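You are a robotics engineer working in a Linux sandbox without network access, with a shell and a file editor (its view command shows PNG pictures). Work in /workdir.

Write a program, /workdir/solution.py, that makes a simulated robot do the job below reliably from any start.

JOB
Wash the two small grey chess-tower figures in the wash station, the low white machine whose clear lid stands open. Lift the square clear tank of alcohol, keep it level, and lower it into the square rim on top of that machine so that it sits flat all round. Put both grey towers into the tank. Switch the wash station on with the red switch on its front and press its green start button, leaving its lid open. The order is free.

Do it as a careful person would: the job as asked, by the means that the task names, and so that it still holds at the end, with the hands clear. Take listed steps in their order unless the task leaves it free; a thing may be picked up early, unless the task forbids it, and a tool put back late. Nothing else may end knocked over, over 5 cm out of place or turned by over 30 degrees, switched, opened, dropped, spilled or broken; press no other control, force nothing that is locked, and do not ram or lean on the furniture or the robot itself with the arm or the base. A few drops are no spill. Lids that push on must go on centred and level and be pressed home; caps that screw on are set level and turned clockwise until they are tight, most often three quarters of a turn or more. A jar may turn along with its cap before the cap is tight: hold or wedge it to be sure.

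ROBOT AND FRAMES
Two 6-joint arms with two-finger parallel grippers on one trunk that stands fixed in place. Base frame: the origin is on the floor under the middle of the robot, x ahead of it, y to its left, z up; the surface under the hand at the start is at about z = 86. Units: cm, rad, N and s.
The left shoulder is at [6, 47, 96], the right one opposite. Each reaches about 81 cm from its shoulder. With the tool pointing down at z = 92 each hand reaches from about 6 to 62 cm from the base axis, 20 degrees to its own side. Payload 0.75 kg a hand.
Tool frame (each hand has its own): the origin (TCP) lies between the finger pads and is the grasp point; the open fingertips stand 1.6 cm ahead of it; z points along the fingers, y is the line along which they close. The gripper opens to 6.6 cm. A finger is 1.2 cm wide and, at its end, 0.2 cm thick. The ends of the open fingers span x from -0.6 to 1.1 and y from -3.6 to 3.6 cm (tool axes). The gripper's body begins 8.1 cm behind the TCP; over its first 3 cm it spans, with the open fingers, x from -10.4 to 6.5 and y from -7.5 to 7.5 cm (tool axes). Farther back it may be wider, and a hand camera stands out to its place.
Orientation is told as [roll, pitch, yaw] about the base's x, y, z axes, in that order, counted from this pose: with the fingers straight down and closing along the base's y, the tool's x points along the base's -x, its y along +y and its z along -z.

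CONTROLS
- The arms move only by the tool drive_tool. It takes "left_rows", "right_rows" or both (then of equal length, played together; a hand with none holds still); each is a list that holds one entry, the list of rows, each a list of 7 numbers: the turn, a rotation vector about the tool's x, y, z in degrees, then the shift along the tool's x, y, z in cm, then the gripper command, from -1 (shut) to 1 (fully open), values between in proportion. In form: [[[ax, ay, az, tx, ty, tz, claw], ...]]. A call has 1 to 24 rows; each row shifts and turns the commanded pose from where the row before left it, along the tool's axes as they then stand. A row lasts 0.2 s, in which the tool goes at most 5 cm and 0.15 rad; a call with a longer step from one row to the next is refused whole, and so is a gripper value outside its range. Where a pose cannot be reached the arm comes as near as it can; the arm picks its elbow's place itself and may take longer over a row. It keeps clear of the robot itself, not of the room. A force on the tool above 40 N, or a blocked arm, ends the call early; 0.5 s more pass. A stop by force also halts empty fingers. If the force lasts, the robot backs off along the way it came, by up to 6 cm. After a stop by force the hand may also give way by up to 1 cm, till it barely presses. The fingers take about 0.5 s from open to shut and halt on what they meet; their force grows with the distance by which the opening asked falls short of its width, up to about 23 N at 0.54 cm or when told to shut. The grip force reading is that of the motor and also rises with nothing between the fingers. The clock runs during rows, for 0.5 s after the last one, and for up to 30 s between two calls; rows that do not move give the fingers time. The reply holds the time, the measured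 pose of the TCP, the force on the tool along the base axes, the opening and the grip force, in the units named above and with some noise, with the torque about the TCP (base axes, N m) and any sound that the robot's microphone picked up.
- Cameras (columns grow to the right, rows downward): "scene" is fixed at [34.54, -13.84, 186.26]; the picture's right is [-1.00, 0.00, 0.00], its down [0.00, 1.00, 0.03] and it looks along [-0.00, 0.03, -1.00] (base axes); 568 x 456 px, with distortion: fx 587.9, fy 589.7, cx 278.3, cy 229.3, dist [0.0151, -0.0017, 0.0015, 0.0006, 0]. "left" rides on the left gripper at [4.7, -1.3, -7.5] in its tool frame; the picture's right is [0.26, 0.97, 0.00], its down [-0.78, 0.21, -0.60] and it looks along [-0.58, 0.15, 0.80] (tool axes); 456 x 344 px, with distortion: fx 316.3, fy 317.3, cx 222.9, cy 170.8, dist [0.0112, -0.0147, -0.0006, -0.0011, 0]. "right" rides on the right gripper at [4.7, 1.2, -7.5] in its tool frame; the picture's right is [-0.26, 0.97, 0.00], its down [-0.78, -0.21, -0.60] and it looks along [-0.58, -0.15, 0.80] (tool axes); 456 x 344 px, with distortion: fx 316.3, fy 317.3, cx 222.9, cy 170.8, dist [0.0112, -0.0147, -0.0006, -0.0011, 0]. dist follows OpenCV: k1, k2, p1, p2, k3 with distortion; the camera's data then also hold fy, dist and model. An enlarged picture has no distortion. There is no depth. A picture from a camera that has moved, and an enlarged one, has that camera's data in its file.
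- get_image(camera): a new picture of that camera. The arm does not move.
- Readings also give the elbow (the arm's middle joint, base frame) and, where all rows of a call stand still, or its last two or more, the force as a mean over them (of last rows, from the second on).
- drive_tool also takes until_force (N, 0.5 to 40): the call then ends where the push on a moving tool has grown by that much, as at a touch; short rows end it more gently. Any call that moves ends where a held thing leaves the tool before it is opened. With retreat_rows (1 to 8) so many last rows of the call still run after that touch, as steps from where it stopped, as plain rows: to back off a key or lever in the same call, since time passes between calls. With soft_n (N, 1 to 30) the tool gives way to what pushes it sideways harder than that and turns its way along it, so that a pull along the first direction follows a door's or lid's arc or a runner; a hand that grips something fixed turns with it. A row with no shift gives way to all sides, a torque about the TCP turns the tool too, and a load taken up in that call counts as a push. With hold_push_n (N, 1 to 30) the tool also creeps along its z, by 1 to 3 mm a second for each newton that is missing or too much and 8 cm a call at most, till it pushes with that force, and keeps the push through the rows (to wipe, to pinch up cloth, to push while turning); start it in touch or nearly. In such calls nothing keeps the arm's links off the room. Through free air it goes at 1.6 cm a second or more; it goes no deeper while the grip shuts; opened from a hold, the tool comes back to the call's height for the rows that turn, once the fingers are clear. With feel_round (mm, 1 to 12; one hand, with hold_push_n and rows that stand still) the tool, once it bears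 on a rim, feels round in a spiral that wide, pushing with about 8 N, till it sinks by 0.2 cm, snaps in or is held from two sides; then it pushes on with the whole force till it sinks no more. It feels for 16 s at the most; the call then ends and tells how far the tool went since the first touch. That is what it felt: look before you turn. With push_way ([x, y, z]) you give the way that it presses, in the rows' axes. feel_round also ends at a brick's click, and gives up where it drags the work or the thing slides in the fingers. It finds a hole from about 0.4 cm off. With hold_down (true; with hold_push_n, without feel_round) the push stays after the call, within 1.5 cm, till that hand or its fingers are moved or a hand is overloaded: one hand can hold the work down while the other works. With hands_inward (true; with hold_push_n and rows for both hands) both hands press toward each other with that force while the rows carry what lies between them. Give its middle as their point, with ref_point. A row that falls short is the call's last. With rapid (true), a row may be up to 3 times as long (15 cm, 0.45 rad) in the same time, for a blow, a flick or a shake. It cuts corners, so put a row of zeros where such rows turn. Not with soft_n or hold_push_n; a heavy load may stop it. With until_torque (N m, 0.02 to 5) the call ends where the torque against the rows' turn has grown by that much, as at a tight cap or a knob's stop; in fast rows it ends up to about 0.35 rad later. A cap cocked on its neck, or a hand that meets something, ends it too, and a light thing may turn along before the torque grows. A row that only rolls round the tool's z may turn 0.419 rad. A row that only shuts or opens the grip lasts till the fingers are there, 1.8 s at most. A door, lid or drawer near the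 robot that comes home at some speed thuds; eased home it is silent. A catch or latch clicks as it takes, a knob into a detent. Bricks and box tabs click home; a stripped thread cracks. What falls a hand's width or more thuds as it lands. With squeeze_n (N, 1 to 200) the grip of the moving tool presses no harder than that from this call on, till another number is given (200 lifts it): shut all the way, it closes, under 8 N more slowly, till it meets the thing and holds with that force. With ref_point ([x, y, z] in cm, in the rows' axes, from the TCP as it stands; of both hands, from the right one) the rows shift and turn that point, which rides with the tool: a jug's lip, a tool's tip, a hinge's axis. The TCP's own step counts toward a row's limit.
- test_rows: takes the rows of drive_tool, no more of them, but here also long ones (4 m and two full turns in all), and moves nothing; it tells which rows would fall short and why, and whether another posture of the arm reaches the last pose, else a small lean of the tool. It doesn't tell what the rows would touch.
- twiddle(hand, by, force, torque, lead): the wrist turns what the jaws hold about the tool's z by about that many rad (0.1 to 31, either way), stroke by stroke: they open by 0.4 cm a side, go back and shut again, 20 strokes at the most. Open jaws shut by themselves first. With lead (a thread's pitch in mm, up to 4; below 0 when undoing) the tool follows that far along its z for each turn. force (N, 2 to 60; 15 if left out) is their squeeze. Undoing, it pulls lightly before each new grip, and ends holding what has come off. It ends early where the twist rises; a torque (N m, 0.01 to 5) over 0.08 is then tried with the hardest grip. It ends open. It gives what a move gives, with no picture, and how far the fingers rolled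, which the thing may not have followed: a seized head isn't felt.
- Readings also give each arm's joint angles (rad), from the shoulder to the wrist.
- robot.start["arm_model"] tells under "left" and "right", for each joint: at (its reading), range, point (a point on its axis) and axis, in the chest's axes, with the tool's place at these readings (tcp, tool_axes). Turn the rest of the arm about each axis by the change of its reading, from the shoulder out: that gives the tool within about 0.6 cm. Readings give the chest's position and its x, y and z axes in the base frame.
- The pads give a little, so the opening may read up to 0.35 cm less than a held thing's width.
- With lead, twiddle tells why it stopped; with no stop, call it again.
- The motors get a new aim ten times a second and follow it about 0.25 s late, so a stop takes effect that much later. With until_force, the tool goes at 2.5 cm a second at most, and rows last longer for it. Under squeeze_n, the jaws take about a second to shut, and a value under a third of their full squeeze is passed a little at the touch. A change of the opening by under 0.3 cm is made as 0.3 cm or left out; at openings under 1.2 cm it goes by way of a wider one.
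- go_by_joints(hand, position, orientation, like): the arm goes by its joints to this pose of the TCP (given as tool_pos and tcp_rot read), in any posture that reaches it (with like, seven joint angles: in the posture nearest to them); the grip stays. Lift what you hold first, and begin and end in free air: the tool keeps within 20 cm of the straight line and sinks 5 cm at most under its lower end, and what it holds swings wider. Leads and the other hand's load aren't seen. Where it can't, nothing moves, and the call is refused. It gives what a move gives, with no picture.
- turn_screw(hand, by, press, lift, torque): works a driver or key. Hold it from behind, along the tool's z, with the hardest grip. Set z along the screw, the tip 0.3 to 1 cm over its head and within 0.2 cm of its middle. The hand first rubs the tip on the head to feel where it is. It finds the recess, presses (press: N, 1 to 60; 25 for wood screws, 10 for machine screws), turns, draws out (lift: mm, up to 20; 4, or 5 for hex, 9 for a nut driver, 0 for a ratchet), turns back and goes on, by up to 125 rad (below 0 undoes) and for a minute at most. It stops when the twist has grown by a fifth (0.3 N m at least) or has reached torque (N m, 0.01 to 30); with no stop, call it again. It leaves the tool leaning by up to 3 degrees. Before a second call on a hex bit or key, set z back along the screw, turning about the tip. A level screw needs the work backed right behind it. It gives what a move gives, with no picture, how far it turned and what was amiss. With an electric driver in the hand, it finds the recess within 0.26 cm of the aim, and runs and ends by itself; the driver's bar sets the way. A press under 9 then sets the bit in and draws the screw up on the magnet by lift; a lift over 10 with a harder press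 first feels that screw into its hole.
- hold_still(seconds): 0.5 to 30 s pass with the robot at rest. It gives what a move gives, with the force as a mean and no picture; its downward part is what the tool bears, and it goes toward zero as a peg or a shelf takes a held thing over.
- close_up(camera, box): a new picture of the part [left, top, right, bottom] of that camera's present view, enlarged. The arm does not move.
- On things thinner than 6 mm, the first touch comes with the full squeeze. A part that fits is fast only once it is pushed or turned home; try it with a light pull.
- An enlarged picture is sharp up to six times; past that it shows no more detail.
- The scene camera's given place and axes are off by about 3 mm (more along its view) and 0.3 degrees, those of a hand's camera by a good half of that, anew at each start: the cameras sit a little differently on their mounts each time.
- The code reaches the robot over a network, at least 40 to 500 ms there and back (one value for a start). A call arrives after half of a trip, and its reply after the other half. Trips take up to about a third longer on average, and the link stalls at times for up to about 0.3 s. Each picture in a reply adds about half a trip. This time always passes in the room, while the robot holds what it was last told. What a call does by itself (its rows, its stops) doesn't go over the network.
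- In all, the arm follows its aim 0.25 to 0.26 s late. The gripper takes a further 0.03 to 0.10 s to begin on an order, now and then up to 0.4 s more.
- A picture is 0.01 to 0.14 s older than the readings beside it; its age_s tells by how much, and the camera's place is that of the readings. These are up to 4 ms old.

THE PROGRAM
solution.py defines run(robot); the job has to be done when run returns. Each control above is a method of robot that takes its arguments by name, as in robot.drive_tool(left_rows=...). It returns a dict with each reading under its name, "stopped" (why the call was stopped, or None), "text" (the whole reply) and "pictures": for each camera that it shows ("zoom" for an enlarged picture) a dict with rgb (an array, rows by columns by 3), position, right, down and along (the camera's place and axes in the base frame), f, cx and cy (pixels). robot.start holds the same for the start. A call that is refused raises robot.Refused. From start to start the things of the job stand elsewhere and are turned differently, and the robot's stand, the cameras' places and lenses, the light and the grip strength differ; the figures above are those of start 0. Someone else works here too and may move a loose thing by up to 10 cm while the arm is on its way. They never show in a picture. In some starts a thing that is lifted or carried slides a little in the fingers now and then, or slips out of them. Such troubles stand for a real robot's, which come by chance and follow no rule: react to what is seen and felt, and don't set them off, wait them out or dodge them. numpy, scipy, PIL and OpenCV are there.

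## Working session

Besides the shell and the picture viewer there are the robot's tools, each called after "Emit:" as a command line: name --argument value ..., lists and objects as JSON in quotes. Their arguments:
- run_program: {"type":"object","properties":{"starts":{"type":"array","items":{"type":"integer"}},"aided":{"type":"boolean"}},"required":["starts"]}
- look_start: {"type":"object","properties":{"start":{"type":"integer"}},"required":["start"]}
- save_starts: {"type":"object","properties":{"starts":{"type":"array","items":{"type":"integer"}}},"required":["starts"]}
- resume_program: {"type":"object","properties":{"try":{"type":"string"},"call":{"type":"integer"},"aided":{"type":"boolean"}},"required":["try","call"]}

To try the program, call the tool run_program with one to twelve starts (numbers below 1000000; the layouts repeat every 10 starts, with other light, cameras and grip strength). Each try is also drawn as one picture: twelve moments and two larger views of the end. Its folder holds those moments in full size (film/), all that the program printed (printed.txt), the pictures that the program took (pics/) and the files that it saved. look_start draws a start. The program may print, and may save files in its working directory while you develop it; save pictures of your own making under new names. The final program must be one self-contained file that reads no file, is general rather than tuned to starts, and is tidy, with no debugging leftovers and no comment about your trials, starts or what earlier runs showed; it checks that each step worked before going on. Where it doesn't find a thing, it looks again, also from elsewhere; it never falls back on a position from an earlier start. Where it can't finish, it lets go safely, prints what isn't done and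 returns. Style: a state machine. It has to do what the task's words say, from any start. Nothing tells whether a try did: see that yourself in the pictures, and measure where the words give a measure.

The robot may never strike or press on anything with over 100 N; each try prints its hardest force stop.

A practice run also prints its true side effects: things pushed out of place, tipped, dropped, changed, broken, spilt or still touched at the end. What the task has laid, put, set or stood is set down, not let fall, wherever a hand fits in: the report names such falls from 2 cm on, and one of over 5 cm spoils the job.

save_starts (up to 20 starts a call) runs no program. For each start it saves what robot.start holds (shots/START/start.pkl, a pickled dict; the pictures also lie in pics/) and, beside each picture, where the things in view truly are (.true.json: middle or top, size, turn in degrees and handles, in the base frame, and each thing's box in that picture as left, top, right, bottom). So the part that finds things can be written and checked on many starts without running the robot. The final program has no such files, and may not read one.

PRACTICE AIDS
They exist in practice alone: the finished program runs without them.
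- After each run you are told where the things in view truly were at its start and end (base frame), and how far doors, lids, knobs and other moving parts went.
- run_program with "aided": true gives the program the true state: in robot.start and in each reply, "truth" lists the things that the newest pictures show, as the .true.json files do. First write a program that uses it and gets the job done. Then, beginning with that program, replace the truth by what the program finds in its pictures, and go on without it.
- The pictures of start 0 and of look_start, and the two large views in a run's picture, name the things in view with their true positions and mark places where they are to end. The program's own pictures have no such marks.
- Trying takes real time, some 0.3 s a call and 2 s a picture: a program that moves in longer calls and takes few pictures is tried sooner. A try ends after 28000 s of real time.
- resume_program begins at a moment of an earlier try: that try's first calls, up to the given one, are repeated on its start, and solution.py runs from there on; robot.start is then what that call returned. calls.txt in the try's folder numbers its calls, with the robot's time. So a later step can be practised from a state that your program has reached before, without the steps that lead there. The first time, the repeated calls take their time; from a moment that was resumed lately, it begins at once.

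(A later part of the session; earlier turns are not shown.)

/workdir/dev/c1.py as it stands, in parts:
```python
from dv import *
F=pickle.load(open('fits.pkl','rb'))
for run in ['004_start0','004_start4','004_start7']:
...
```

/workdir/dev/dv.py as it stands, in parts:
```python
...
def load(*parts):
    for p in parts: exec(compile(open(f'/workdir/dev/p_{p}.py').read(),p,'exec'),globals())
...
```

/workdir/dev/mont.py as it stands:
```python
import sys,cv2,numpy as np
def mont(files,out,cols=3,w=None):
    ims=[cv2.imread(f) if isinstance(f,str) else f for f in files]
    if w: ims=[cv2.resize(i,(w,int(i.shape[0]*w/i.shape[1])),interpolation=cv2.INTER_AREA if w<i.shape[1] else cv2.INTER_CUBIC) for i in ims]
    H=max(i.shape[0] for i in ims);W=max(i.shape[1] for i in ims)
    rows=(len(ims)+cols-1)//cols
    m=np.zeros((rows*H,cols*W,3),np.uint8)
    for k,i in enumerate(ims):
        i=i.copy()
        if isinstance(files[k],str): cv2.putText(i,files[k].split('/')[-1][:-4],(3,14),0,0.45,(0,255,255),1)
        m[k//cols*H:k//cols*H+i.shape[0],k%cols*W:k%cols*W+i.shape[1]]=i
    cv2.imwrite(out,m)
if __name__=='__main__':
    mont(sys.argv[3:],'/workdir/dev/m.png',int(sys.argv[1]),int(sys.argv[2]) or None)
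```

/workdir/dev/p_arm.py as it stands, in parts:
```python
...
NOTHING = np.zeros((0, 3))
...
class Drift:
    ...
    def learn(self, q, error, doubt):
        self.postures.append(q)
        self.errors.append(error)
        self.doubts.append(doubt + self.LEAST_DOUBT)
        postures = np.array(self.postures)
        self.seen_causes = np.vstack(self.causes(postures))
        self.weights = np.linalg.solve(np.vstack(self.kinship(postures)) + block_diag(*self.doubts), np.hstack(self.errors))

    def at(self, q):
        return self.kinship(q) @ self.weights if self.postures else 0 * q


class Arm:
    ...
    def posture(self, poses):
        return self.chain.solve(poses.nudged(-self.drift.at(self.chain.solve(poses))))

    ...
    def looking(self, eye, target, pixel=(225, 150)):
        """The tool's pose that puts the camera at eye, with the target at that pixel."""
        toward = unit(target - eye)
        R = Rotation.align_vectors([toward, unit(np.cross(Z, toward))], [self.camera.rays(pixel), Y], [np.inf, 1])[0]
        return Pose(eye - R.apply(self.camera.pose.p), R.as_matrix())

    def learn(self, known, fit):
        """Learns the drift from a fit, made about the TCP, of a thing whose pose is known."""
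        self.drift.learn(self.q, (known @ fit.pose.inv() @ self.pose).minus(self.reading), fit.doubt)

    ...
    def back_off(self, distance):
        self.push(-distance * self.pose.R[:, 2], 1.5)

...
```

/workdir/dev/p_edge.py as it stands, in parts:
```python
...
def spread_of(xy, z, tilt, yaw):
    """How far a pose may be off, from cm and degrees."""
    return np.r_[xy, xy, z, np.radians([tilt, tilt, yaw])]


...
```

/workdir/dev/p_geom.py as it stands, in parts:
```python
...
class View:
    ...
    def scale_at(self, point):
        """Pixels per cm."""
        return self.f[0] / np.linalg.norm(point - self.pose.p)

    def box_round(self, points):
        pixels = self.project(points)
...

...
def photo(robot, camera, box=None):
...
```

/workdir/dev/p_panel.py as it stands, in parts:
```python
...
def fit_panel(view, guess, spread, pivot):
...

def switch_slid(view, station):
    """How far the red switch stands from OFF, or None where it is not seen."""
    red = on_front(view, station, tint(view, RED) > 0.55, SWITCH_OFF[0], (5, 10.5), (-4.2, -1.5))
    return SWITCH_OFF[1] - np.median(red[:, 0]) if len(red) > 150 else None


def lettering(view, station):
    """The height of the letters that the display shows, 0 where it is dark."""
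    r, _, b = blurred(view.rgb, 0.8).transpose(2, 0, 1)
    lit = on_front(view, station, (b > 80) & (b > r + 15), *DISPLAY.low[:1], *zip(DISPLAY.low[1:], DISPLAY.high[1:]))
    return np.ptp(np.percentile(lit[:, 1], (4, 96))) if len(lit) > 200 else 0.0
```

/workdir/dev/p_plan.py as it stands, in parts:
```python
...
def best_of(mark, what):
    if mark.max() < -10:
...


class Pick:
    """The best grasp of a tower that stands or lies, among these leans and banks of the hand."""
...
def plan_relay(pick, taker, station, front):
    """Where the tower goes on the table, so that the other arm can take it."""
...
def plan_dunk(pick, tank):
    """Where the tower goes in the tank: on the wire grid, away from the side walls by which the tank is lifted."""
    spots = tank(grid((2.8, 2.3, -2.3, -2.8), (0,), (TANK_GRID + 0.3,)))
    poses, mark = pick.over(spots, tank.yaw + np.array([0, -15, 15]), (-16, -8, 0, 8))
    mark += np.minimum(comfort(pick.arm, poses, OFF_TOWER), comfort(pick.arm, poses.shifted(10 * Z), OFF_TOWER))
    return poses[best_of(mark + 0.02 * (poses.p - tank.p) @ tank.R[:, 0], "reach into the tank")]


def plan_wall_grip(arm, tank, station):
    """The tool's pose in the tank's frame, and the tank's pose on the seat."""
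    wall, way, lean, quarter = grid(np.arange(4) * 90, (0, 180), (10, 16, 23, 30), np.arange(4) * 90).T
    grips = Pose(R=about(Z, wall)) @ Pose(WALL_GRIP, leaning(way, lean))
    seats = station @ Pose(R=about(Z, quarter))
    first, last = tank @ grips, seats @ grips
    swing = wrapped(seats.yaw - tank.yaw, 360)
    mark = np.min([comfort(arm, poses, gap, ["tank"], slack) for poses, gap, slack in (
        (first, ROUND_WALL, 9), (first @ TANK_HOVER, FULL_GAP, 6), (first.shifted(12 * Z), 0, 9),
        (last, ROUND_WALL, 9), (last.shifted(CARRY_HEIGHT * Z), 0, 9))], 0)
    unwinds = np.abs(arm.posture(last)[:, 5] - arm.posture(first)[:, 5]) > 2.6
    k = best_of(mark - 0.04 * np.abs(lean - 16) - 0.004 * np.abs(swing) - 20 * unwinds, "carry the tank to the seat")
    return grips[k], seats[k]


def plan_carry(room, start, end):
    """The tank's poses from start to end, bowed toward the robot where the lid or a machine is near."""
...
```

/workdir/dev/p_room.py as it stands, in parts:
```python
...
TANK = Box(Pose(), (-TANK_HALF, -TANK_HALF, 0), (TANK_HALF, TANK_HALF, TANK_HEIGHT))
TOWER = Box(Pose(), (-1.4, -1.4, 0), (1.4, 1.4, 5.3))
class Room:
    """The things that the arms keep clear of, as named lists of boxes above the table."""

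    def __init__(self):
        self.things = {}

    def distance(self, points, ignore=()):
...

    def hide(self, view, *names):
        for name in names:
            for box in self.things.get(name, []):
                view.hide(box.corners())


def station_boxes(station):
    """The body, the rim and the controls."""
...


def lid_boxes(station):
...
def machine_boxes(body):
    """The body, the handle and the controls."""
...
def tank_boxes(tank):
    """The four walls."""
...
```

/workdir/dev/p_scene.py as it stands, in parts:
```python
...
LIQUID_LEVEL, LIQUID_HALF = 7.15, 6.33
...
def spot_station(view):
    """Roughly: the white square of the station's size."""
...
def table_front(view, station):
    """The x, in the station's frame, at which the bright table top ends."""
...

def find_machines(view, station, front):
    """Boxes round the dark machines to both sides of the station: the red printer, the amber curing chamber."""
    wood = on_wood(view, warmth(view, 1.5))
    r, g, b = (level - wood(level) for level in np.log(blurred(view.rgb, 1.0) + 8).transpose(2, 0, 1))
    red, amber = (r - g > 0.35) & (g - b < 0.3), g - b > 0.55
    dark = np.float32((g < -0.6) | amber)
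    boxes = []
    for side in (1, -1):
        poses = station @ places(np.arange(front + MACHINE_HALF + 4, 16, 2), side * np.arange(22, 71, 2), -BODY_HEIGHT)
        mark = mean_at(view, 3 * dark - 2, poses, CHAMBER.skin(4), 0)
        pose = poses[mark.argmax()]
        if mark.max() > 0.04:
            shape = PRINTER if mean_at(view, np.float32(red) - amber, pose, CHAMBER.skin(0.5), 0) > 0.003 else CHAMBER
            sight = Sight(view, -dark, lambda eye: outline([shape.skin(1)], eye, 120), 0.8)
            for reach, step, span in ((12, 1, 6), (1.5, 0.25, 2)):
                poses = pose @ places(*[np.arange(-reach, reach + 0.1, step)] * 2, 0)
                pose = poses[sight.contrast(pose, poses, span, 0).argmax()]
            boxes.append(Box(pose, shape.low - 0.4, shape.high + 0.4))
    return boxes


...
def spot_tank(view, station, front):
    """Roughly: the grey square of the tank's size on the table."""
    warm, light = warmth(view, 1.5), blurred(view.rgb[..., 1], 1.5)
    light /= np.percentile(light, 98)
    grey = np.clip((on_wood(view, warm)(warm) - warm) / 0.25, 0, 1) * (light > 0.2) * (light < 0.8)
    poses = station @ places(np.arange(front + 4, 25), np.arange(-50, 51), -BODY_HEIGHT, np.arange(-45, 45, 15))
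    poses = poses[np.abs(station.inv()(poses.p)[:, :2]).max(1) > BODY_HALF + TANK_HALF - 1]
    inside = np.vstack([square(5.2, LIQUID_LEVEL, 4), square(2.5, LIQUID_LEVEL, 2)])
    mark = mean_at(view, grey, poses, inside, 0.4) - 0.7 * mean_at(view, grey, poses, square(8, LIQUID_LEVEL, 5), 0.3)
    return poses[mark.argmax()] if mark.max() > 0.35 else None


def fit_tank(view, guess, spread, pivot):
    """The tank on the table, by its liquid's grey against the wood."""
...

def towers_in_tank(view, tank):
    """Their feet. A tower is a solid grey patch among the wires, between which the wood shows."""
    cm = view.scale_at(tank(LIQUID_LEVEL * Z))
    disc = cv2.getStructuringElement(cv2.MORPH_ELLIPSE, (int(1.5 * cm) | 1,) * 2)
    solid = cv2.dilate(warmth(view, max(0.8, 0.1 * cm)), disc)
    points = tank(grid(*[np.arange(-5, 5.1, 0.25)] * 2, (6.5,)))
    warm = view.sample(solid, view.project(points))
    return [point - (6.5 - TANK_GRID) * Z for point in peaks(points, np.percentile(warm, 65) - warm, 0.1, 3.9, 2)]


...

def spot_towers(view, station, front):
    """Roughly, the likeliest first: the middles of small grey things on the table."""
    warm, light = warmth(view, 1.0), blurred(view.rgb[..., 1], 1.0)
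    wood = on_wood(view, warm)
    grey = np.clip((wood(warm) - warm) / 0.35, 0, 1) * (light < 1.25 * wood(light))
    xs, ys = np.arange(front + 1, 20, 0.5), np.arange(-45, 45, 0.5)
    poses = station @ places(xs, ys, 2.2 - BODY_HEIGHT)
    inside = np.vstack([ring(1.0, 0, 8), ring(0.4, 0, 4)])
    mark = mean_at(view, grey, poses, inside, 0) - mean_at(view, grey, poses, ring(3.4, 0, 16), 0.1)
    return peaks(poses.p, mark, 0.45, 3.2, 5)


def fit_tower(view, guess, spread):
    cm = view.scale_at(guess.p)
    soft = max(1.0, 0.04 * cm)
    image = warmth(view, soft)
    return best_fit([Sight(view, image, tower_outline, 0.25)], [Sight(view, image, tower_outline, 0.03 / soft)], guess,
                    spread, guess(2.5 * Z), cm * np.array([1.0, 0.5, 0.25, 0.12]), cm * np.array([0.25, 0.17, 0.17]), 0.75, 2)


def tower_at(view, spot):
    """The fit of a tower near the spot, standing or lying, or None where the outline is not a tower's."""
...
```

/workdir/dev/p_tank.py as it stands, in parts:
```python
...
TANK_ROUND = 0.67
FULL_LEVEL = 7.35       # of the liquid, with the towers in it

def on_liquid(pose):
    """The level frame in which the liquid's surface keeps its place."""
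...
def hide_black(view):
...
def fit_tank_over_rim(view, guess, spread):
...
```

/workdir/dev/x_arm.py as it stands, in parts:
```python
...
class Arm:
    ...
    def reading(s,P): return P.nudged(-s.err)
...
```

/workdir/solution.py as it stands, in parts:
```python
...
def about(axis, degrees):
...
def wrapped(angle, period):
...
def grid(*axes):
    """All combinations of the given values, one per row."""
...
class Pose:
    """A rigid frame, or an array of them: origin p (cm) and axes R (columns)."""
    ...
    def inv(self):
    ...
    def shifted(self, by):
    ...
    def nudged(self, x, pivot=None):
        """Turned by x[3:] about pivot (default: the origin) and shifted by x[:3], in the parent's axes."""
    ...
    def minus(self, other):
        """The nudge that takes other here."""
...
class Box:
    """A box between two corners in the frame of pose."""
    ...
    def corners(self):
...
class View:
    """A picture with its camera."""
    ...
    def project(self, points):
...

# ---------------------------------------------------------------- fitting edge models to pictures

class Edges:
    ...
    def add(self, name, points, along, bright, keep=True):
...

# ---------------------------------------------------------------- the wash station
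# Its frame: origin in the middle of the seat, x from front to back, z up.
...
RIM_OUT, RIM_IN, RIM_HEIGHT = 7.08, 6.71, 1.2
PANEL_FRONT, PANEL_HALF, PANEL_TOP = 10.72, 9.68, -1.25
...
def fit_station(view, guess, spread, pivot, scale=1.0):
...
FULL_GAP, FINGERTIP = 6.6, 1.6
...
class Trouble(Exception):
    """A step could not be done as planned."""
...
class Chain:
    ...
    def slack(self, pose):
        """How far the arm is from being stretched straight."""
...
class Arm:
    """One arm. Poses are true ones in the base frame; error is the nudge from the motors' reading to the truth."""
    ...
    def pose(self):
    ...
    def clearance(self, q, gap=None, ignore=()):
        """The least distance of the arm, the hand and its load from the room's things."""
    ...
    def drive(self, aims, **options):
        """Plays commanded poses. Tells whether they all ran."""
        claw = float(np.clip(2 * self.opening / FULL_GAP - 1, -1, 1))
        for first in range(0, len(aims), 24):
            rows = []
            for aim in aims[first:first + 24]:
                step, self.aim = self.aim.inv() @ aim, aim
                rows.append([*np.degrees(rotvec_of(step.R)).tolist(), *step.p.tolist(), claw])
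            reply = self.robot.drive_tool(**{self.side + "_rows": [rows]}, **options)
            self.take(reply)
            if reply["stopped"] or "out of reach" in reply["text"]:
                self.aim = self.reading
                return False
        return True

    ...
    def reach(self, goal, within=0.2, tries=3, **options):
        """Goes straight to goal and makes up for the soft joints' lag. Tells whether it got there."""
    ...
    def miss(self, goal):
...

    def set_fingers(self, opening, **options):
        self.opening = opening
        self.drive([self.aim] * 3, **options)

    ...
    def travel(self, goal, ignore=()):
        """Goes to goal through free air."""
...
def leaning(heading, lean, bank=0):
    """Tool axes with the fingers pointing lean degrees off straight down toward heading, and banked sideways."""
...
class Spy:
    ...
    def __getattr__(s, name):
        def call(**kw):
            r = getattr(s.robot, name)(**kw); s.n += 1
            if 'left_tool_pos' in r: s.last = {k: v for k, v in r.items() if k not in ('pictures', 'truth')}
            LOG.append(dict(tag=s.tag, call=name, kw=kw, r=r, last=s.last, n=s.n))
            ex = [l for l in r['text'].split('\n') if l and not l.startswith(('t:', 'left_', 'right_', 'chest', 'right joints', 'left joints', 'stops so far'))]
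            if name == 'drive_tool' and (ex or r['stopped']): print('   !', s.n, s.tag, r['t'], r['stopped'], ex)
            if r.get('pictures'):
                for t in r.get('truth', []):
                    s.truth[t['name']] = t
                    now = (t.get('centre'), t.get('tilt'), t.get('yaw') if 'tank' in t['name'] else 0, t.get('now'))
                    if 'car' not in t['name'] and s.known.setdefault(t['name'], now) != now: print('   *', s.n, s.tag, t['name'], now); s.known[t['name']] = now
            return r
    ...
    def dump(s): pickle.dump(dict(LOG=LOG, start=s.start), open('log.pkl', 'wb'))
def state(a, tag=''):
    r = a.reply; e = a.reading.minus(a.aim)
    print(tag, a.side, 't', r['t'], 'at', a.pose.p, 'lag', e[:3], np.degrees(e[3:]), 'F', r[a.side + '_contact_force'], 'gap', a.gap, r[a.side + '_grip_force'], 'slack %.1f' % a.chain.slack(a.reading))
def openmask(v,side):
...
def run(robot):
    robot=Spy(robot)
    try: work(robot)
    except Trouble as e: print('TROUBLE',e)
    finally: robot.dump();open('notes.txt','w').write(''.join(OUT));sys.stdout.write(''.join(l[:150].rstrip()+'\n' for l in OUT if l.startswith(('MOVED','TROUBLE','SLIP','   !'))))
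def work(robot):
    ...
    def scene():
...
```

View /workdir/dev/m.png

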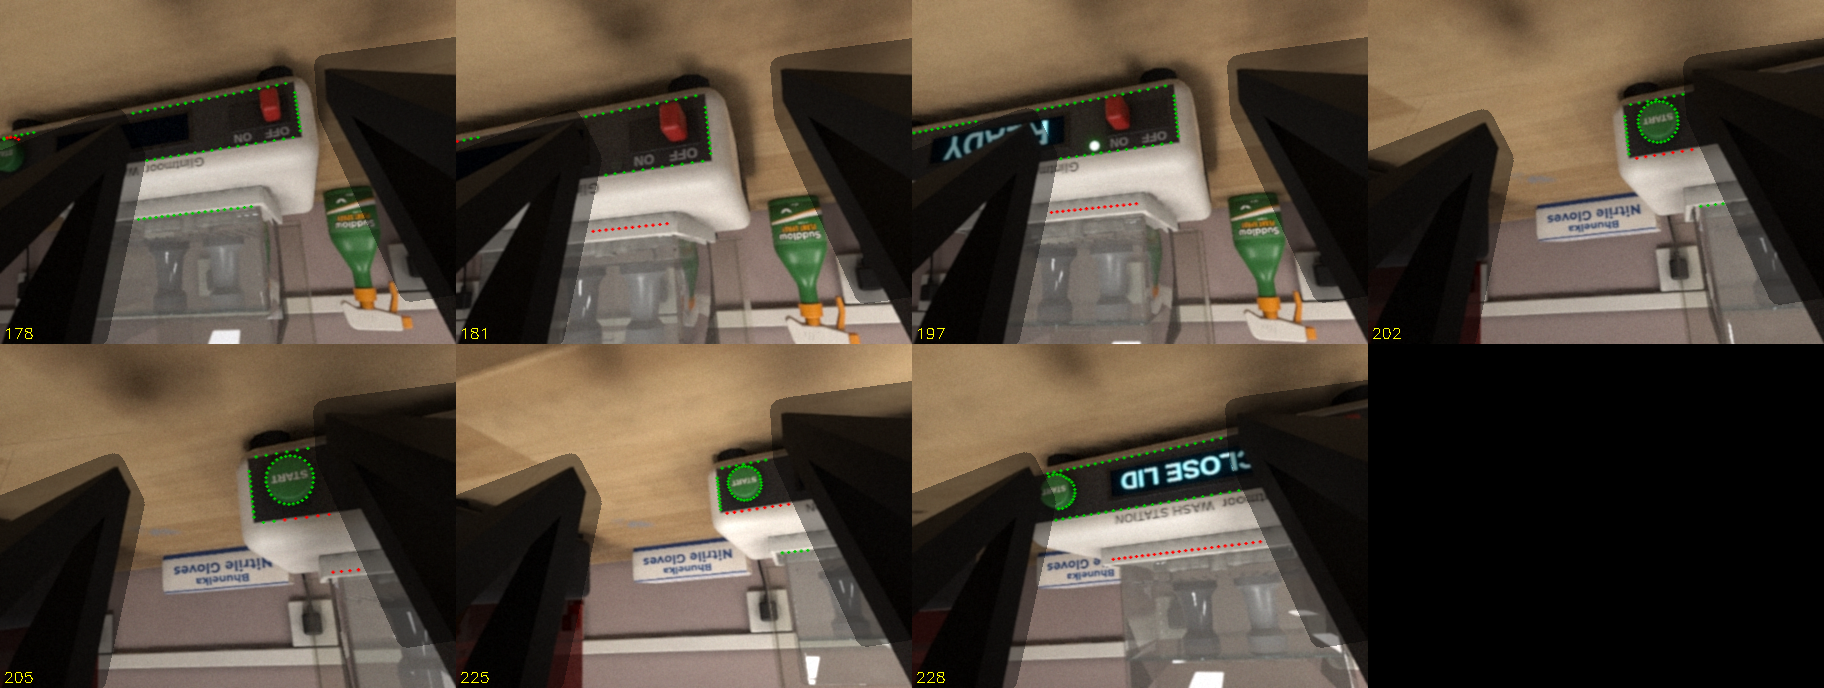

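```bash
cd /workdir/dev; cat > p_job.py <<'E'


# ---------------------------------------------------------------- the job

ATTEMPTS = 4
PARKED = {"left": Pose((20, 36, 112), leaning(-35, 10)), "right": Pose((20, -36, 112), leaning(35, 10))}
LOOKOUTS = {"left": ((22, 15, 125), (45, 5, 86)), "right": ((22, -15, 125), (45, -18, 86))}
AT_PANEL = leaning(0, 40)
PANEL_HOVER = Pose((1, 0, -7))


def round_about(point, half):
    return Box(Pose(point), [-half] * 3, [half] * 3).corners()


class Job:
    """The state machine. A state is a method that returns the next state; Trouble leads to recover."""

    def __init__(self, robot):
        self.robot, self.room = robot, Room()
        self.arms = self.left, self.right = [Arm(robot, side, self.room) for side in ("left", "right")]
        self.scene = View(robot.start["pictures"]["scene"])
        self.parts = {"the wash station is not found": self.orient,
                      "the towers are not both in the tank": self.survey_towers,
                      "the tank does not sit in the rim": self.survey_tank,
                      "the station is not switched on": self.switch_on,
                      "the start button is not pressed": self.press_start}
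        self.part, self.done, self.failures = None, set(), Counter()
        self.station = self.front = self.tank = None
        self.pick, self.relayed, self.dunked, self.lost = None, False, 0, 0
        self.hold = self.seat = self.rest_gap = None

    def run(self):
        state = self.choose
        while state:
            try:
                state = state()
            except (Trouble, self.robot.Refused) as trouble:
                print(f"{state.__name__}: {trouble}")
                self.failures[self.part] += 1
                state = self.finish if state == self.recover else self.recover

    # -------- states that steer

    def choose(self):
        for self.part, state in self.parts.items():
            if self.part not in self.done:
                if self.failures[self.part] < ATTEMPTS:
                    return state
                if state in (self.orient, self.switch_on):
                    break
        return self.finish

    def succeed(self):
        self.done.add(self.part)
        return self.choose

    def recover(self):
        """Puts back what a hand holds and clears the hands."""
        if self.pick:
            self.set_tower_down(self.pick.pose, 4, ROUND_TOWER)
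        if self.hold:
            self.put_tank_back()
        self.park()
        return self.choose

    def finish(self):
        for arm in self.arms:
            try:
                if len(arm.load):
                    arm.push(-Z * (self.room.height_above(arm.pose(arm.load)) + 0.3), 0.5)
                    self.let_go(arm, ROUND_WALL if self.hold else OFF_TOWER, -8 * arm.pose.R[:, 2])
                self.park(arm)
            except (Trouble, self.robot.Refused) as trouble:
                print(f"finish: {trouble}")
        undone = [part for part in self.parts if part not in self.done]
        print("Not done: " + "; ".join(undone) + "." if undone else "The job is done.")

    # -------- looking

    def park(self, *arms):
        for arm in arms or self.arms:
            if arm.miss(PARKED[arm.side]) > 5:
                if arm.clearance(arm.q) < 1.5:
                    arm.back_off(6)
                arm.opening = FULL_GAP
                arm.travel(PARKED[arm.side])

    def overhead(self, points=None):
        view = photo(self.robot, "scene", None if points is None else self.scene.box_round(points))
        for arm in self.arms:
            arm.hide(view)
        return view

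    def lookouts(self):
        """Ways to picture the table: twice from above, then from each hand."""
        self.park()
        yield from [self.overhead] * 2
        for arm in self.arms:
            arm.travel(arm.looking(*np.array(LOOKOUTS[arm.side], float)))
            yield arm.look
            self.park(arm)

    def find(self, finder, what):
        for look in self.lookouts():
            if finder(look):
                return self.park()
        raise Trouble(f"{what} not in sight")

    def find_station(self, view):
        for guess in [self.station, None] if self.station else [None]:
            guess = guess or spot_station(view)
            fit = fit_station(view, guess, spread_of(1, 0.01, 0.01, 4), guess.p, view.scale_at(guess.p) / 20)
            if fit.share > 0.6 and fit.visible.sum() > 50:
                self.station = fit.pose
                self.room.things.update(station=station_boxes(fit.pose), lid=lid_boxes(fit.pose))
                return True
        return False

    def find_furniture(self, look):
        view = look()
        if not self.find_station(view):
            return False
        self.front = table_front(view, self.station)
        self.room.things["machines"] = [box for body in find_machines(view, self.station, self.front)
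                                        for box in machine_boxes(body)]
        return True

    def find_tank(self, look, view):
        """The close view in which the tank was found on the table, or None."""
        self.room.hide(view, "station", "machines")
        guess = spot_tank(view, self.station, self.front)
        if guess is None:
            return None
        close = look(round_about(guess(5 * Z), 9))
        fit = fit_tank(close, guess, spread_of(1, 0.01, 0.01, 6), guess.p)
        if fit.share < 0.55 or fit.visible.sum() < 50:
            return None
        self.place_tank(Pose(fit.pose.p, about(Z, wrapped(fit.pose.yaw, 90))))
        return close

    def place_tank(self, pose):
        self.tank = pose
        self.room.things["tank"] = tank_boxes(pose)

    def find_towers(self, look):
        """Tells whether both towers are accounted for, on the table or in the tank."""
        view = look()
        self.find_station(view)
        close = self.find_tank(look, view)
        if close is None:
            return False
        inside = towers_in_tank(close, self.tank)[:self.dunked + self.lost]
        self.room.things["washing"] = [Box(Pose(foot), TOWER.low, TOWER.high) for foot in inside]
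        missing = 2 - max(len(inside), self.dunked)
        self.room.hide(view, "tank")
        self.towers = []
        for spot in spot_towers(view, self.station, self.front):
            close = look(round_about(spot, 4.5))
            self.room.hide(close, "station", "machines", "tank")
            fit = tower_at(close, spot)
            if fit and all(np.linalg.norm(fit.pose(2.5 * Z) - other(2.5 * Z)) > 2 for other in self.towers):
                self.towers.append(fit.pose)
        self.room.things["target"] = []
        self.room.things["towers"] = [Box(tower, TOWER.low, TOWER.high) for tower in self.towers]
        return len(self.towers) > 0 or missing == 0

    def calibrate(self, arm, eye, target, pixel=(225, 170)):
        """Learns the arm's drift from a look at the station."""
        for shift in (0 * Z, 3 * Z - 2 * X):
            arm.travel(arm.looking(eye + shift, target, pixel))
            fit = fit_station(arm.look(), self.station, spread_of(0.8, 0.8, 3.5, 3.5), arm.pose.p)
            if fit.share > 0.8 and fit.visible.sum() > 80:
                return arm.learn(self.station, fit)
        raise Trouble(f"the {arm.side} camera does not make out the station")

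    def calibrate_over_tank(self):
        self.calibrate(self.right, self.tank((-15, 3, 27)), self.tank((0, 3, 6)), (225, 110))

    def home_in(self, arm, thing, hover, sight, what):
        """Brings the tool to hover, in the thing's frame, and returns the thing's pose as the hand sees it there."""
        arm.travel(thing @ hover)
        for _ in range(3):
            arm.reach(thing @ hover, 0.4)
            seen = sight(arm.look(), thing, arm.pose.p)
            if seen is None:
                raise Trouble(f"{what} is not where it was")
            moved, thing = np.linalg.norm((seen @ hover).p - (thing @ hover).p), seen
            if moved < 1.5:
                return thing
        raise Trouble(f"{what} does not stay in place")

    # -------- finding the way about

    def orient(self):
        self.find(self.find_furniture, "the wash station is")
        self.find(self.find_towers, "the tank or the towers are")
        for arm, side in zip(self.arms, (1, -1)):
            self.calibrate(arm, self.station((-20, 10 * side, 21)), self.station((-2, 0, 0)))
            if arm is self.right:
                self.calibrate_over_tank()
            self.park(arm)
        return self.succeed()

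    # -------- the towers

    def survey_towers(self):
        self.find(self.find_towers, "the tank or a tower is")
        if not self.towers:
            return self.succeed()
        self.towers.sort(key=lambda tower: np.linalg.norm(tower.p - self.right.chain.shoulder))
        self.tower = self.towers.pop(self.failures[self.part] // 2 % len(self.towers))
        self.room.things["target"] = [Box(self.tower, TOWER.low, TOWER.high)]
        self.room.things["towers"] = [Box(tower, TOWER.low, TOWER.high) for tower in self.towers]
        return self.fetch_tower

    def fetch_tower(self):
        pick = Pick(self.right, self.tower, (0, 10, 18), (0,))
        if pick.mark < (-8 if self.relayed else -1.5):
            other = Pick(self.left, self.tower, np.arange(-10, 51, 10), np.arange(-20, 21, 10))
            pick = (pick, other)[best_of(np.array([pick.mark, other.mark + 2]), "take the tower")]
        arm, grasp = pick.arm, self.tower.inv() @ pick.pose
        tower = self.home_in(arm, self.tower, grasp @ TOWER_HOVER, sight_tower, "the tower")
        pick.pose = tower @ grasp
        arm.opening = ROUND_TOWER
        if not arm.reach(pick.pose):
            raise Trouble("the fingers do not get round the tower")
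        arm.set_fingers(0)
        self.pick, arm.load = pick, arm.pose.inv()(tower(TOWER.corners()))
        self.room.things["target"] = []
        self.check_tower()
        arm.push(6 * Z)
        self.check_tower()
        return self.dunk_tower if arm is self.right else self.relay_tower

    def holds_tower(self):
        return 1.4 < self.pick.arm.gap < 3.4

    def check_tower(self):
        if not self.holds_tower():
            raise Trouble("the tower is not in the fingers")

    def set_tower_down(self, pose, height, opening):
        """Tells whether the tower was still in the fingers when it stood."""
        arm = self.pick.arm
        if self.holds_tower() and arm.miss(pose) > height + 1.5:
            arm.travel(pose.shifted(height * Z))
        if self.holds_tower():
            arm.reach(pose.shifted(height * Z), 0.4)
            arm.reach(pose, 0.25, step=0.7)
        held = self.holds_tower()
        self.lost += not held
        self.pick = None
        self.let_go(arm, opening, max(height, 6) * Z)
        return held

    def let_go(self, arm, opening, way_out):
        arm.set_fingers(opening)
        arm.load = NOTHING
        arm.push(way_out)

    def relay_tower(self):
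        """The left hand stands the tower where the right one can take it."""
        self.failures[self.part] += self.relayed
        self.relayed = True
        self.set_tower_down(plan_relay(self.pick, self.right, self.station, self.front), 4, ROUND_TOWER)
        return self.survey_towers

    def dunk_tower(self):
        dunk = self.tank.inv() @ plan_dunk(self.pick, self.tank)
        tank = self.home_in(self.right, self.tank, dunk.shifted(10 * Z), sight_tank, "the tank")
        if not self.set_tower_down(tank @ dunk, 10, OFF_TOWER):
            raise Trouble("the tower left the fingers early")
        self.dunked, self.relayed = self.dunked + 1, False
        return self.survey_towers

    # -------- the tank

    def survey_tank(self):
        def find_tank(look):
            view = look()
            self.find_station(view)
            return self.find_tank(look, view) is not None

        self.find(find_tank, "the tank is")
        self.room.things["washing"] = []
        self.calibrate(self.left, self.station((-25, 24, 20)), self.station((0, 0, 4)), (200, 210))
        self.calibrate_over_tank()
        return self.grip_tank

    def grip_tank(self):
        arm = self.right
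        grip, self.seat = plan_wall_grip(arm, self.tank, self.station)
        arm.opening = FULL_GAP
        self.tank = self.home_in(arm, self.tank, grip @ TANK_HOVER, sight_tank, "the tank")
        return self.pinch_wall(grip)

    def pinch_wall(self, grip):
        arm = self.right
        arm.opening = ROUND_WALL
        if not arm.reach(self.tank @ grip):
            raise Trouble("the fingers do not get round the tank's wall")
        arm.set_fingers(0)
        if not 0.12 < arm.gap < 0.45:
            self.let_go(arm, ROUND_WALL, -8 * arm.pose.R[:, 2])
            raise Trouble("the tank's wall is not between the fingers")
        held = arm.pose.inv() @ self.tank
        self.droop = Pose(R=about(X, DROOP * np.sign(held.p[1])))
        self.hold, self.rest_gap = self.droop @ held, arm.gap
        self.room.things["tank"], arm.load = [], self.hold(TANK.corners())
        return self.lift_tank

    def carried(self):
        return self.right.pose @ self.hold

    def move_tank(self, pose, within, tries, step):
        self.right.reach(pose @ self.hold.inv(), within, tries, step=step, degrees=1.0)

    def lift_tank(self):
        top = self.seat.p[2] + CARRY_HEIGHT - self.tank.p[2]
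        for height, tries, step in ((4, 1, 0.3), ((4 + top) / 2, 1, 0.6), (top, 3, 0.6)):
            self.move_tank(self.tank.shifted(height * Z), 0.5, tries, step)
            if not 0.12 < self.right.gap < self.rest_gap + 0.17:
                raise Trouble("the tank slid in the fingers")
        return self.carry_tank

    def carry(self, end):
        arm = self.right
        way = plan_carry(self.room, self.carried(), end) @ self.hold.inv()
        way = way.nudged(-arm.drift.at(arm.posture(way)))
        if not arm.drive(list(way[1:].nudged(arm.aim.minus(way[0])))) or arm.gap < 0.12:
            raise Trouble("the tank did not get to its place")

    def carry_tank(self):
        self.carry(self.seat.shifted(CARRY_HEIGHT * Z))
        self.move_tank(self.seat.shifted(CARRY_HEIGHT * Z), 0.5, 2, 0.6)
        return self.seat_tank

    def watch_tank(self, guess, spread):
        """The tank's pose over the rim, as the left hand's camera sees it."""
        for widen in (1, 2):
            view = self.left.look(self.station(grid((-9.5, 9.5), (-9.5, 9.5), (0, guess.p[2] - self.station.p[2] + 9))))
            seen = sight_tank_over_rim(view, self.station, guess, widen * spread)
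            if seen:
                return seen
        raise Trouble("the tank is not seen over the rim")

    def measure_hold(self, spread):
        self.hold = self.right.pose.inv() @ self.watch_tank(self.carried(), spread)
        self.right.load = self.hold(TANK.corners())

    def seated(self, tank):
        off = self.seat.inv() @ tank
        return np.abs(off.p[:2]).max() < 0.55 and off.p[2] < 0.4 and off.tilt < 3.5

    def seat_tank(self):
        """Dips the far corner into the rim, feels for the rim with it, and lets the tank down."""
        arm, axes = self.right, self.station.R
        self.measure_hold(spread_of(0.7, 1.2, 2.5, 2.5))
        for _ in range(3):
            ready = self.seat.nudged(np.r_[axes @ (-0.4, -0.4, 2.6), axes @ np.radians([-2.7, 2.7, 0])])
            self.move_tank(ready, 0.25, 4, 0.5)
            self.measure_hold(spread_of(0.4, 0.4, 1.5, 1.5))
            self.move_tank(ready, 0.15, 4, 0.3)
            self.move_tank(ready.shifted(-1.65 * Z), 0.15, 3, 0.2)
            arm.push(axes @ (0.7, 0.7, 0), 0.15)
            self.rest_tank(self.seat)
            if self.seated(self.watch_tank(self.seat, spread_of(0.4, 0.5, 2, 1.5))):
                return self.release_tank
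            self.move_tank(self.carried().shifted(3 * Z), 0.5, 1, 0.3)
        raise Trouble("the tank does not go into the rim")

    def rest_tank(self, place):
        """Lowers the command to where the hand stands when the place bears the tank."""
        arm = self.right
        rest = (place @ self.hold.inv() @ self.droop).nudged(-arm.drift.at(arm.q))
        arm.push(rest.minus(arm.aim) * [0, 0, 1, 1, 1, 1], 0.25, 1.0)

    def let_tank_go(self, place):
        self.hold = None
        self.let_go(self.right, ROUND_WALL, -8 * self.right.pose.R[:, 2])
        self.place_tank(place)

    def put_tank_back(self):
        if self.right.gap > 0.12:
            if np.linalg.norm((self.carried().p - self.tank.p)[:2]) > 3:
                height = self.seat.p[2] + CARRY_HEIGHT
                self.move_tank(self.carried().shifted((height - self.carried().p[2]) * Z), 0.5, 2, 0.5)
                self.carry(self.tank.shifted((height - self.tank.p[2]) * Z))
            self.move_tank(self.tank.shifted(2 * Z), 0.4, 2, 0.5)
            self.rest_tank(self.tank.shifted(0.7 * Z))
        self.let_tank_go(self.tank)

    def release_tank(self):
        self.let_tank_go(self.seat)
        self.park(self.right)
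        seen = self.watch_tank(self.seat, spread_of(0.4, 0.5, 2, 1.5))
        if not self.seated(seen):
            raise Trouble("the tank sits on the rim's edge")
        self.park()
        return self.succeed()

    # -------- the controls

    def sight_panel(self, spread):
        view = self.right.look()
        fit = fit_panel(view, self.station, spread, self.right.pose.p)
        if fit.share < 0.55 or fit.visible.sum() < 35:
            raise Trouble("the front panel is not made out")
        return view, fit

    def read_panel(self):
        """How far the switch is slid, and the height of the display's letters."""
        self.right.opening = FULL_GAP
        self.right.travel(self.right.looking(self.station((-30, 0.5, 9)), self.station((-PANEL_FRONT, 0, -2.9)), (215, 55)))
        view, fit = self.sight_panel(spread_of(1.0, 1.0, 3, 3))
        self.right.learn(self.station, fit)
        return switch_slid(view, fit.pose), lettering(view, fit.pose)

    def face(self, place):
        """Brings the TCP near this place of the station, and returns the station's pose as seen from there."""
        hover = self.station @ Pose(place, AT_PANEL) @ PANEL_HOVER
        self.right.travel(hover)
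        self.right.reach(hover, 0.4)
        return self.sight_panel(spread_of(0.6, 0.6, 1.0, 1.0))[1].pose

    def switch_on(self):
        """Slides the switch with the inner face of an open finger."""
        arm = self.right
        self.park(self.left)
        slid, letters = self.read_panel()
        if not letters:
            place = SWITCH_OFF + (-1.1, 1.35 - FULL_GAP / 2, 0.8)
            panel = self.face(place)
            start = panel @ Pose(place, AT_PANEL)
            if not arm.reach(start):
                raise Trouble("the finger does not get beside the switch")
            for _ in range(10):
                if not arm.push(-0.45 * panel.R[:, 1], 0.15) or panel.inv()(arm.pose.p)[1] < place[1] - 1.2 - SWITCH_TRAVEL:
                    break
            arm.reach(start.shifted(-SWITCH_TRAVEL * panel.R[:, 1]), 0.5, 1)
            arm.back_off(7)
            slid, letters = self.read_panel()
        if not letters or (slid or 0) < SWITCH_TRAVEL - 0.5:
            raise Trouble("the switch is not at ON")
        self.letters = letters
        return self.succeed()

    def press_start(self):
        """Presses the button with the shut fingertips until it clicks."""
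        arm = self.right
        place = BUTTON_FACE + (-2.6, 0, 0.85)
        arm.opening = FULL_GAP
        panel = self.face(place)
        start = panel @ Pose(place, AT_PANEL)
        arm.set_fingers(0)
        if not arm.reach(start):
            raise Trouble("the fingers do not get before the button")
        clicked = False
        for _ in range(12):
            moving = arm.push(0.4 * panel.R[:, 0], 0.15)
            clicked = "click" in arm.heard
            if clicked or not moving or panel.inv()(arm.pose.p)[0] > place[0] + 2.6:
                break
        arm.reach(start, 0.5, 1)
        arm.back_off(7)
        _, letters = self.read_panel()
        if not clicked and not 0 < letters < 0.85 * self.letters:
            raise Trouble("the button gave no answer")
        return self.succeed()


def run(robot):
    Job(robot).run()
E
python - <<'E'
def sub(f,a,b):
    s=open(f).read(); assert s.count(a)==1,(f,a,s.count(a)); open(f,'w').write(s.replace(a,b))
sub('p_room.py','''    def hide(self, view, *names):''','''    def height_above(self, points):
        """How far the points can sink before one of them meets something."""
        drops = np.arange(0, 60, 0.25)
        return drops[(self.distance(points - drops[:, None, None] * Z).min(1) < 0).argmax()]

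    def hide(self, view, *names):''')
s=open('p_scene.py').read()
s+='''

def sight_tower(view, tower, _):
    """The tower's pose in a near view of a hand's camera, or None."""
    fit = fit_tower(view, tower, spread_of(1.0, 0.5, 1.5, 0.01 if tower.tilt < 45 else 8))
    if fit.share < 0.5 or fit.visible.sum() < 30:
        return None
    upright = about(Z, wrapped(fit.pose.yaw - tower.yaw, 360) * (tower.tilt > 45)) @ tower.R
    return Pose(fit.pose(3.5 * Z) - 3.5 * upright[:, 2], upright)


def sight_tank(view, tank, _):
    """The tank's pose in a near view of a hand's camera, or None."""
    fit = fit_tank(view, tank, spread_of(1.0, 0.3, 0.5, 3), tank(LIQUID_LEVEL * Z))
    return on_liquid(fit.pose) if fit.share > 0.5 and fit.visible.sum() > 20 else None
'''
open('p_scene.py','w').write(s)
s=open('p_tank.py').read()
s+='''

def sight_tank_over_rim(view, station, guess, spread):
    """The tank's pose, measured against the station in the same picture, or None."""
    screen = Box(station.inv() @ guess, TANK.low, TANK.high)
    fit = fit_station(view, station, spread_of(0.25, 0.25, 0.6, 0.6), view.pose.p, 0.5, screen)
    if fit.share < 0.6:
        return None
    view.pose = station @ fit.pose.inv() @ view.pose
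    hide_black(view)
    for side in (90, 180):
        view.hide(Box(station @ Pose(R=about(Z, side)), (RIM_IN, -RIM_OUT, 0), (RIM_OUT, RIM_OUT, RIM_HEIGHT)).corners())
    fit = fit_tank_over_rim(view, guess, spread)
    return fit.pose if fit.share > 0.45 else None
'''
open('p_tank.py','w').write(s)
E
cat > x_dbg.py <<'E'


# ================================================================ development wrapper
import pickle, sys, io, traceback, time
np.set_printoptions(precision=2, suppress=True, linewidth=200)
LOG, OUT, SHORT, FITS = [], [], [], []
def note(*a):
    OUT.append(' '.join(str(x) for x in a) + '\n')
def print(*a):
    note('>>>', *a); SHORT.append(' '.join(str(x) for x in a)[:160] + '\n')
class Spy:
    def __init__(s, robot):
        s.robot = robot; s.start = robot.start; s.Refused = robot.Refused; s.tag = ''; s.last = robot.start; s.known = {}; s.n = 0; s.pics = 0
        s.truth = {}; s.see(robot.start)
    def see(s, r):
        for t in r.get('truth', []):
            s.truth[t['name']] = t
            if not any(w in t['name'] for w in ('wash', 'tower')): continue
            now = (t.get('centre'), t.get('tilt'), t.get('yaw') if 'tank' in t['name'] or t['name'] == 'wash station' else 0, t.get('now'))
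            if s.known.get(t['name']) != now and (t['name'] in s.known or 'station ' not in t['name']): note('     *', s.n, t['name'], now)
            s.known[t['name']] = now
    def __getattr__(s, name):
        def call(**kw):
            r = getattr(s.robot, name)(**kw); s.n += 1
            if 'left_tool_pos' in r: s.last = {k: v for k, v in r.items() if k not in ('pictures', 'truth')}
            LOG.append(dict(tag=s.tag, call=name, kw=kw, r=r, last=s.last, n=s.n))
            ex = [l for l in r['text'].split('\n') if l and not l.startswith(('t:', 'left_', 'right_', 'chest', 'right joints', 'left joints', 'stops so far'))]
            if name == 'drive_tool' and (ex or r['stopped']):
                note('   !', s.n, s.tag, r['t'], r['stopped'], ex)
                if r['stopped'] or 'click' not in str(ex): SHORT.append(f"! {s.n} {s.tag} {r['stopped']} {ex}"[:170] + '\n')
            if r.get('pictures'): s.pics += 1; s.see(r)
            return r
        return call
SPY = None
def overlay(fit, txt):
    view = fit.sights[0].view
    im = np.uint8(np.clip(view.rgb[:, :, ::-1] * np.where(view.free, 1.15, .7)[..., None], 0, 255)).copy()
    px = np.vstack([view.project(g.frame(fit.pose)(g.found.points)) for g in fit.sights])
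    for u, h, v in zip(px, fit.hit, fit.visible):
        if v: cv2.circle(im, tuple(np.int32(u * 16).tolist()), 16, (0, 200, 0) if h else (0, 0, 255), -1, cv2.LINE_AA, 4)
    cv2.putText(im, txt, (3, im.shape[0] - 6), 0, .5, (0, 255, 255), 1)
    FITS.append((SPY.n, txt, cv2.imencode('.jpg', im, [1, 88])[1]))
def watch_fit(name):
    f = globals()[name]
    def g(view, guess, *a, **k):
        fit = f(view, guess, *a, **k); d = fit.pose.minus(guess)
        if name != 'fit_tower' or guess.tilt < 45 or fit.share > .55:
            note('   ', SPY.n, name, '%.2f/%d' % (fit.share, fit.visible.sum()), 'at', fit.pose.p, 'moved', d[:3], np.degrees(d[3:]).round(1))
            overlay(fit, '%d %s %.2f/%d' % (SPY.n, name[4:], fit.share, fit.visible.sum()))
        return fit
    globals()[name] = g
for name in 'fit_station fit_tank fit_tower fit_tank_over_rim fit_panel'.split(): watch_fit(name)
def watch(owner, name, after):
    f = getattr(owner, name) if owner else globals()[name]
    def g(*a, **k):
        r = f(*a, **k); after(r, *a, **k); return r
    g.__name__ = name
    if owner: setattr(owner, name, g)
    else: globals()[name] = g
def arm_note(what):
    def after(r, a, *args, **k):
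        e = a.reading.minus(a.aim); L = SPY.last
        extra = 'miss %s' % args[0].minus(a.pose)[:3] if what == 'reach' else ''
        note('   ', SPY.n, a.side[0], what, r if r is not None else '', 'at', a.pose.p, extra, 'lag', e[:3].round(1), 'F', L[a.side + '_contact_force'], 'gap', a.gap, 'slack %.0f' % a.chain.slack(a.reading), 'clear %.1f' % a.clearance(a.q))
    return after
for name in ('reach', 'travel', 'set_fingers'): watch(Arm, name, arm_note(name))
_push = Arm.push
def push(a, *args, **k):
    r = _push(a, *args, **k)
    if sys._getframe(1).f_code.co_name != 'reach': arm_note('push')(r, a)
    return r
Arm.push = push
watch(Arm, 'learn', lambda r, a, *_: note('    drift', a.side, a.drift.at(a.q)[:3], np.degrees(a.drift.at(a.q)[3:]).round(1)))
watch(Pick, '__init__', lambda r, p, *_: note('    pick', p.arm.side, 'mark %.1f' % p.mark, 'lean', p.lean, 'bank', p.bank, 'heading %.0f' % wrapped(p.pose.yaw - 180, 360)))
watch(None, 'towers_in_tank', lambda r, v, k: note('    in tank', [k.inv()(p)[:2] for p in r]))
watch(None, 'spot_towers', lambda r, *_, **k: note('    spots', [p[:2] for p in r]))
watch(None, 'find_machines', lambda r, v, s, f: note('    front', f, 'machines', [(s.inv()(m.pose.p)[:2], m.high[2]) for m in r]))
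watch(None, 'plan_wall_grip', lambda r, *_: note('    grip', r[0].p, r[0].R[:, 2], 'seat yaw', r[1].yaw))
watch(None, 'switch_slid', lambda r, *_: note('    slid', r))
watch(None, 'lettering', lambda r, *_: note('    letters', r))
watch(Job, 'watch_tank', lambda r, j, *_: note('    tank over seat', j.station.inv()(r.p), np.degrees(r.minus(j.seat)[3:]).round(1), 'middle', r(5 * Z) - j.station.p))
def staged(name):
    f = getattr(Job, name)
    def g(self, *a):
        SPY.tag = name; note(name, 'call', SPY.n, 't', SPY.last.get('t')); return f(self, *a)
    g.__name__ = name; setattr(Job, name, g)
for name in STATES: staged(name)
def run(robot):
    global SPY
    SPY = Spy(robot); t0 = time.process_time()
    try: main(SPY)
    except Exception: print(traceback.format_exc()[-160:]); note(traceback.format_exc())
    finally:
        if not getattr(robot, 'replay', 0): pickle.dump(dict(LOG=LOG, start=SPY.start), open('log.pkl', 'wb'))
        pickle.dump(FITS, open('fits.pkl', 'wb')); open('notes.txt', 'w').write(''.join(OUT))
        sys.stdout.write(''.join(SHORT[:12]) + f"t {SPY.last.get('t')} calls {SPY.n} pics {SPY.pics} cpu {time.process_time()-t0:.0f}\n")
def main(robot): Job(robot).run()
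E
cat > build.py <<'E'
"""build.py [clean] [extra files]: writes ../solution.py"""
import sys,re
parts='head geom edge station arm room scene tank panel plan job'.split()
s=''.join(open(f'/workdir/dev/p_{p}.py').read() for p in parts)
if 'clean' not in sys.argv:
    job=open('/workdir/dev/p_job.py').read()
    states=[m for m in 'recover finish orient survey_towers fetch_tower relay_tower dunk_tower survey_tank grip_tank lift_tank carry_tank seat_tank release_tank regrip_tank switch_on press_start calibrate_arms'.split() if f'def {m}(' in job]
    s+=f'\nSTATES={states}\n'+open('/workdir/dev/x_dbg.py').read()+''.join(open(f).read() for f in sys.argv[1:] if f.endswith('.py'))
open('/workdir/solution.py','w').write(s);compile(s,'solution','exec');print(len(s.split('\n')),'lines')
E
cat > rp.py <<'E'
"""rp.py RUN: replays a logged run offline through the present solution.py"""
import sys,pickle,glob,os
class R:
    replay=1
    class Refused(Exception):pass
    def __init__(s,d):s.start=d['start'];s.L=d['LOG'];s.i=0
    def __getattr__(s,name):
        def call(**kw):
            if name=='drive_tool':
                l=s.L[s.i]
                if l['call']!='drive_tool':return dict(l['last'],stopped=None,text='')
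            else:
                while s.L[s.i]['call']=='drive_tool':s.i+=1
                l=s.L[s.i];assert l['call']==name and l['kw']['camera']==kw['camera'],(s.i,l['call'],l['kw'],name,kw)
            s.i+=1;return l['r']
        return call
d=pickle.load(open(glob.glob(f'/workdir/runs/{sys.argv[1]}*/log.pkl')[0],'rb'))
os.makedirs('/tmp/rp',exist_ok=True);os.chdir('/tmp/rp');g={};exec(compile(open('/workdir/solution.py').read(),'/workdir/solution.py','exec'),g);g['run'](R(d))
E
cat > fs.py <<'E'
"""fs.py RUN [cols width] [n or word ...]: sheet of a run's fits"""
import sys,pickle,glob,cv2
from mont import mont
f='/tmp/rp/fits.pkl' if sys.argv[1]=='rp' else glob.glob(f'/workdir/runs/{sys.argv[1]}*/fits.pkl')[0]
F=pickle.load(open(f,'rb'));sel=sys.argv[4:]
mont([cv2.imdecode(j,1) for n,t,j in F if not sel or str(n) in sel or t.split()[1] in sel],'/workdir/dev/m.png',int(sys.argv[2]),int(sys.argv[3]))
E
python build.py
```

```text
1722 lines
```

Emit:
run_program --starts '[0]' --aided true

```text
start 0: the program ran to its end; ended at 174 s after 74 calls; force stops 0; side effects: none; picture: runs/012_start0/film.png
truly, at the start (base frame, cm): wash tank middle [47.0, -29.0, 91.0], turned 180.0 degrees; wash station tank seat top [51.0, -8.0, 92.0], turned -90.0 degrees; sticky tower figure middle [32.7, 16.0, 88.6], turned 27.0 degrees; washed tower figure middle [37.3, 6.9, 88.6], turned -24.0 degrees; wash station power switch middle [39.4, 0.4, 89.1], slid to 0.0 (shut 0.0, open 1.4); wash station start button middle [39.8, -15.9, 89.1], slid to -0.0 (shut 0.0, open 0.3); uv chamber start button middle [39.1, 21.6, 89.1], slid to -0.0 (shut 0.0, open 0.3); uv chamber lid middle [49.9, 30.0, 101.7], turned to -0.0 degrees (shut 0.0, open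 92.0); resin printer power switch middle [39.1, -42.1, 89.1], slid to 0.0 (shut 0.0, open 1.4); wash station middle [51.0, -8.0, 89.6], turned -90.0 degrees; resin printer lid middle [50.9, -50.5, 108.3], turned to -0.0 degrees (shut 0.0, open 92.0); uv chamber middle [50.0, 30.0, 96.0], turned -90.0 degrees; uv chamber power switch middle [38.7, 38.9, 89.1], slid to 0.0 (shut 0.0, open 1.4); wash station lid middle [68.8, -8.0, 102.9], turned to 92.0 degrees (shut 0.0, open 92.0)
truly, at the end (base frame, cm): wash tank middle [47.0, -29.0, 91.0], turned 180.0 degrees; wash station tank seat top [51.0, -8.0, 92.0], turned -90.0 degrees; sticky tower figure middle [32.7, 16.0, 88.6], turned 27.0 degrees; washed tower figure middle [37.3, 6.9, 88.6], turned -24.0 degrees; wash station power switch middle [39.4, 0.4, 89.1], slid to 0.0 (shut 0.0, open 1.4); wash station start button middle [39.8, -15.9, 89.1], slid to -0.0 (shut 0.0, open 0.3); resin printer power switch middle [39.1, -42.1, 89.1], slid to 0.0 (shut 0.0, open 1.4); uv chamber lid middle [49.9, 30.0, 101.7], turned to -0.0 degrees (shut 0.0, open 92.0); uv chamber start button middle [39.1, 21.6, 89.1], slid to -0.0 (shut 0.0, open 0.3); resin printer lid middle [50.9, -50.5, 108.3], turned to -0.0 degrees (shut 0.0, open 92.0); uv chamber middle [50.0, 30.0, 96.0], turned -90.0 degrees; resin printer middle [51.0, -55.0, 101.0], turned -90.0 degrees
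truly, parts that move: wash station power switch slides from 0 (shut) to 14 (open) mm: 0 at the start, 0 to 0 on the way, 0 at the end; wash station start button slides from 0 (shut) to 3 (open) mm: -0 at the start, -0 to -0 on the way, -0 at the end; uv chamber start button slides from 0 (shut) to 3 (open) mm: -0 at the start, -0 to -0 on the way, -0 at the end; uv chamber lid turns from 0 (shut) to 92 (open) degrees: -0 at the start, -0 to -0 on the way, -0 at the end; resin printer power switch slides from 0 (shut) to 14 (open) mm: 0 at the start, 0 to 0 on the way, 0 at the end; resin printer lid turns from 0 (shut) to 92 (open) degrees: -0 at the start, -0 to -0 on the way, -0 at the end; uv chamber power switch slides from 0 (shut) to 14 (open) mm: 0 at the start, 0 to 0 on the way, 0 at the end; wash station lid turns from 0 (shut) to 92 (open) degrees: 92 at the start, 92 to 92 on the way, 92 at the end
orient: the right camera does not make out the station
orient: the right camera does not make out the station
orient: the right camera does not make out the station
orient: the right camera does not make out the station
Not done: the wash station is not found; the towers are not both in the tank; the tank does not sit in the rim; the station is not switched on; the start button
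t 173.5 calls 74 pics 48 cpu 67
```

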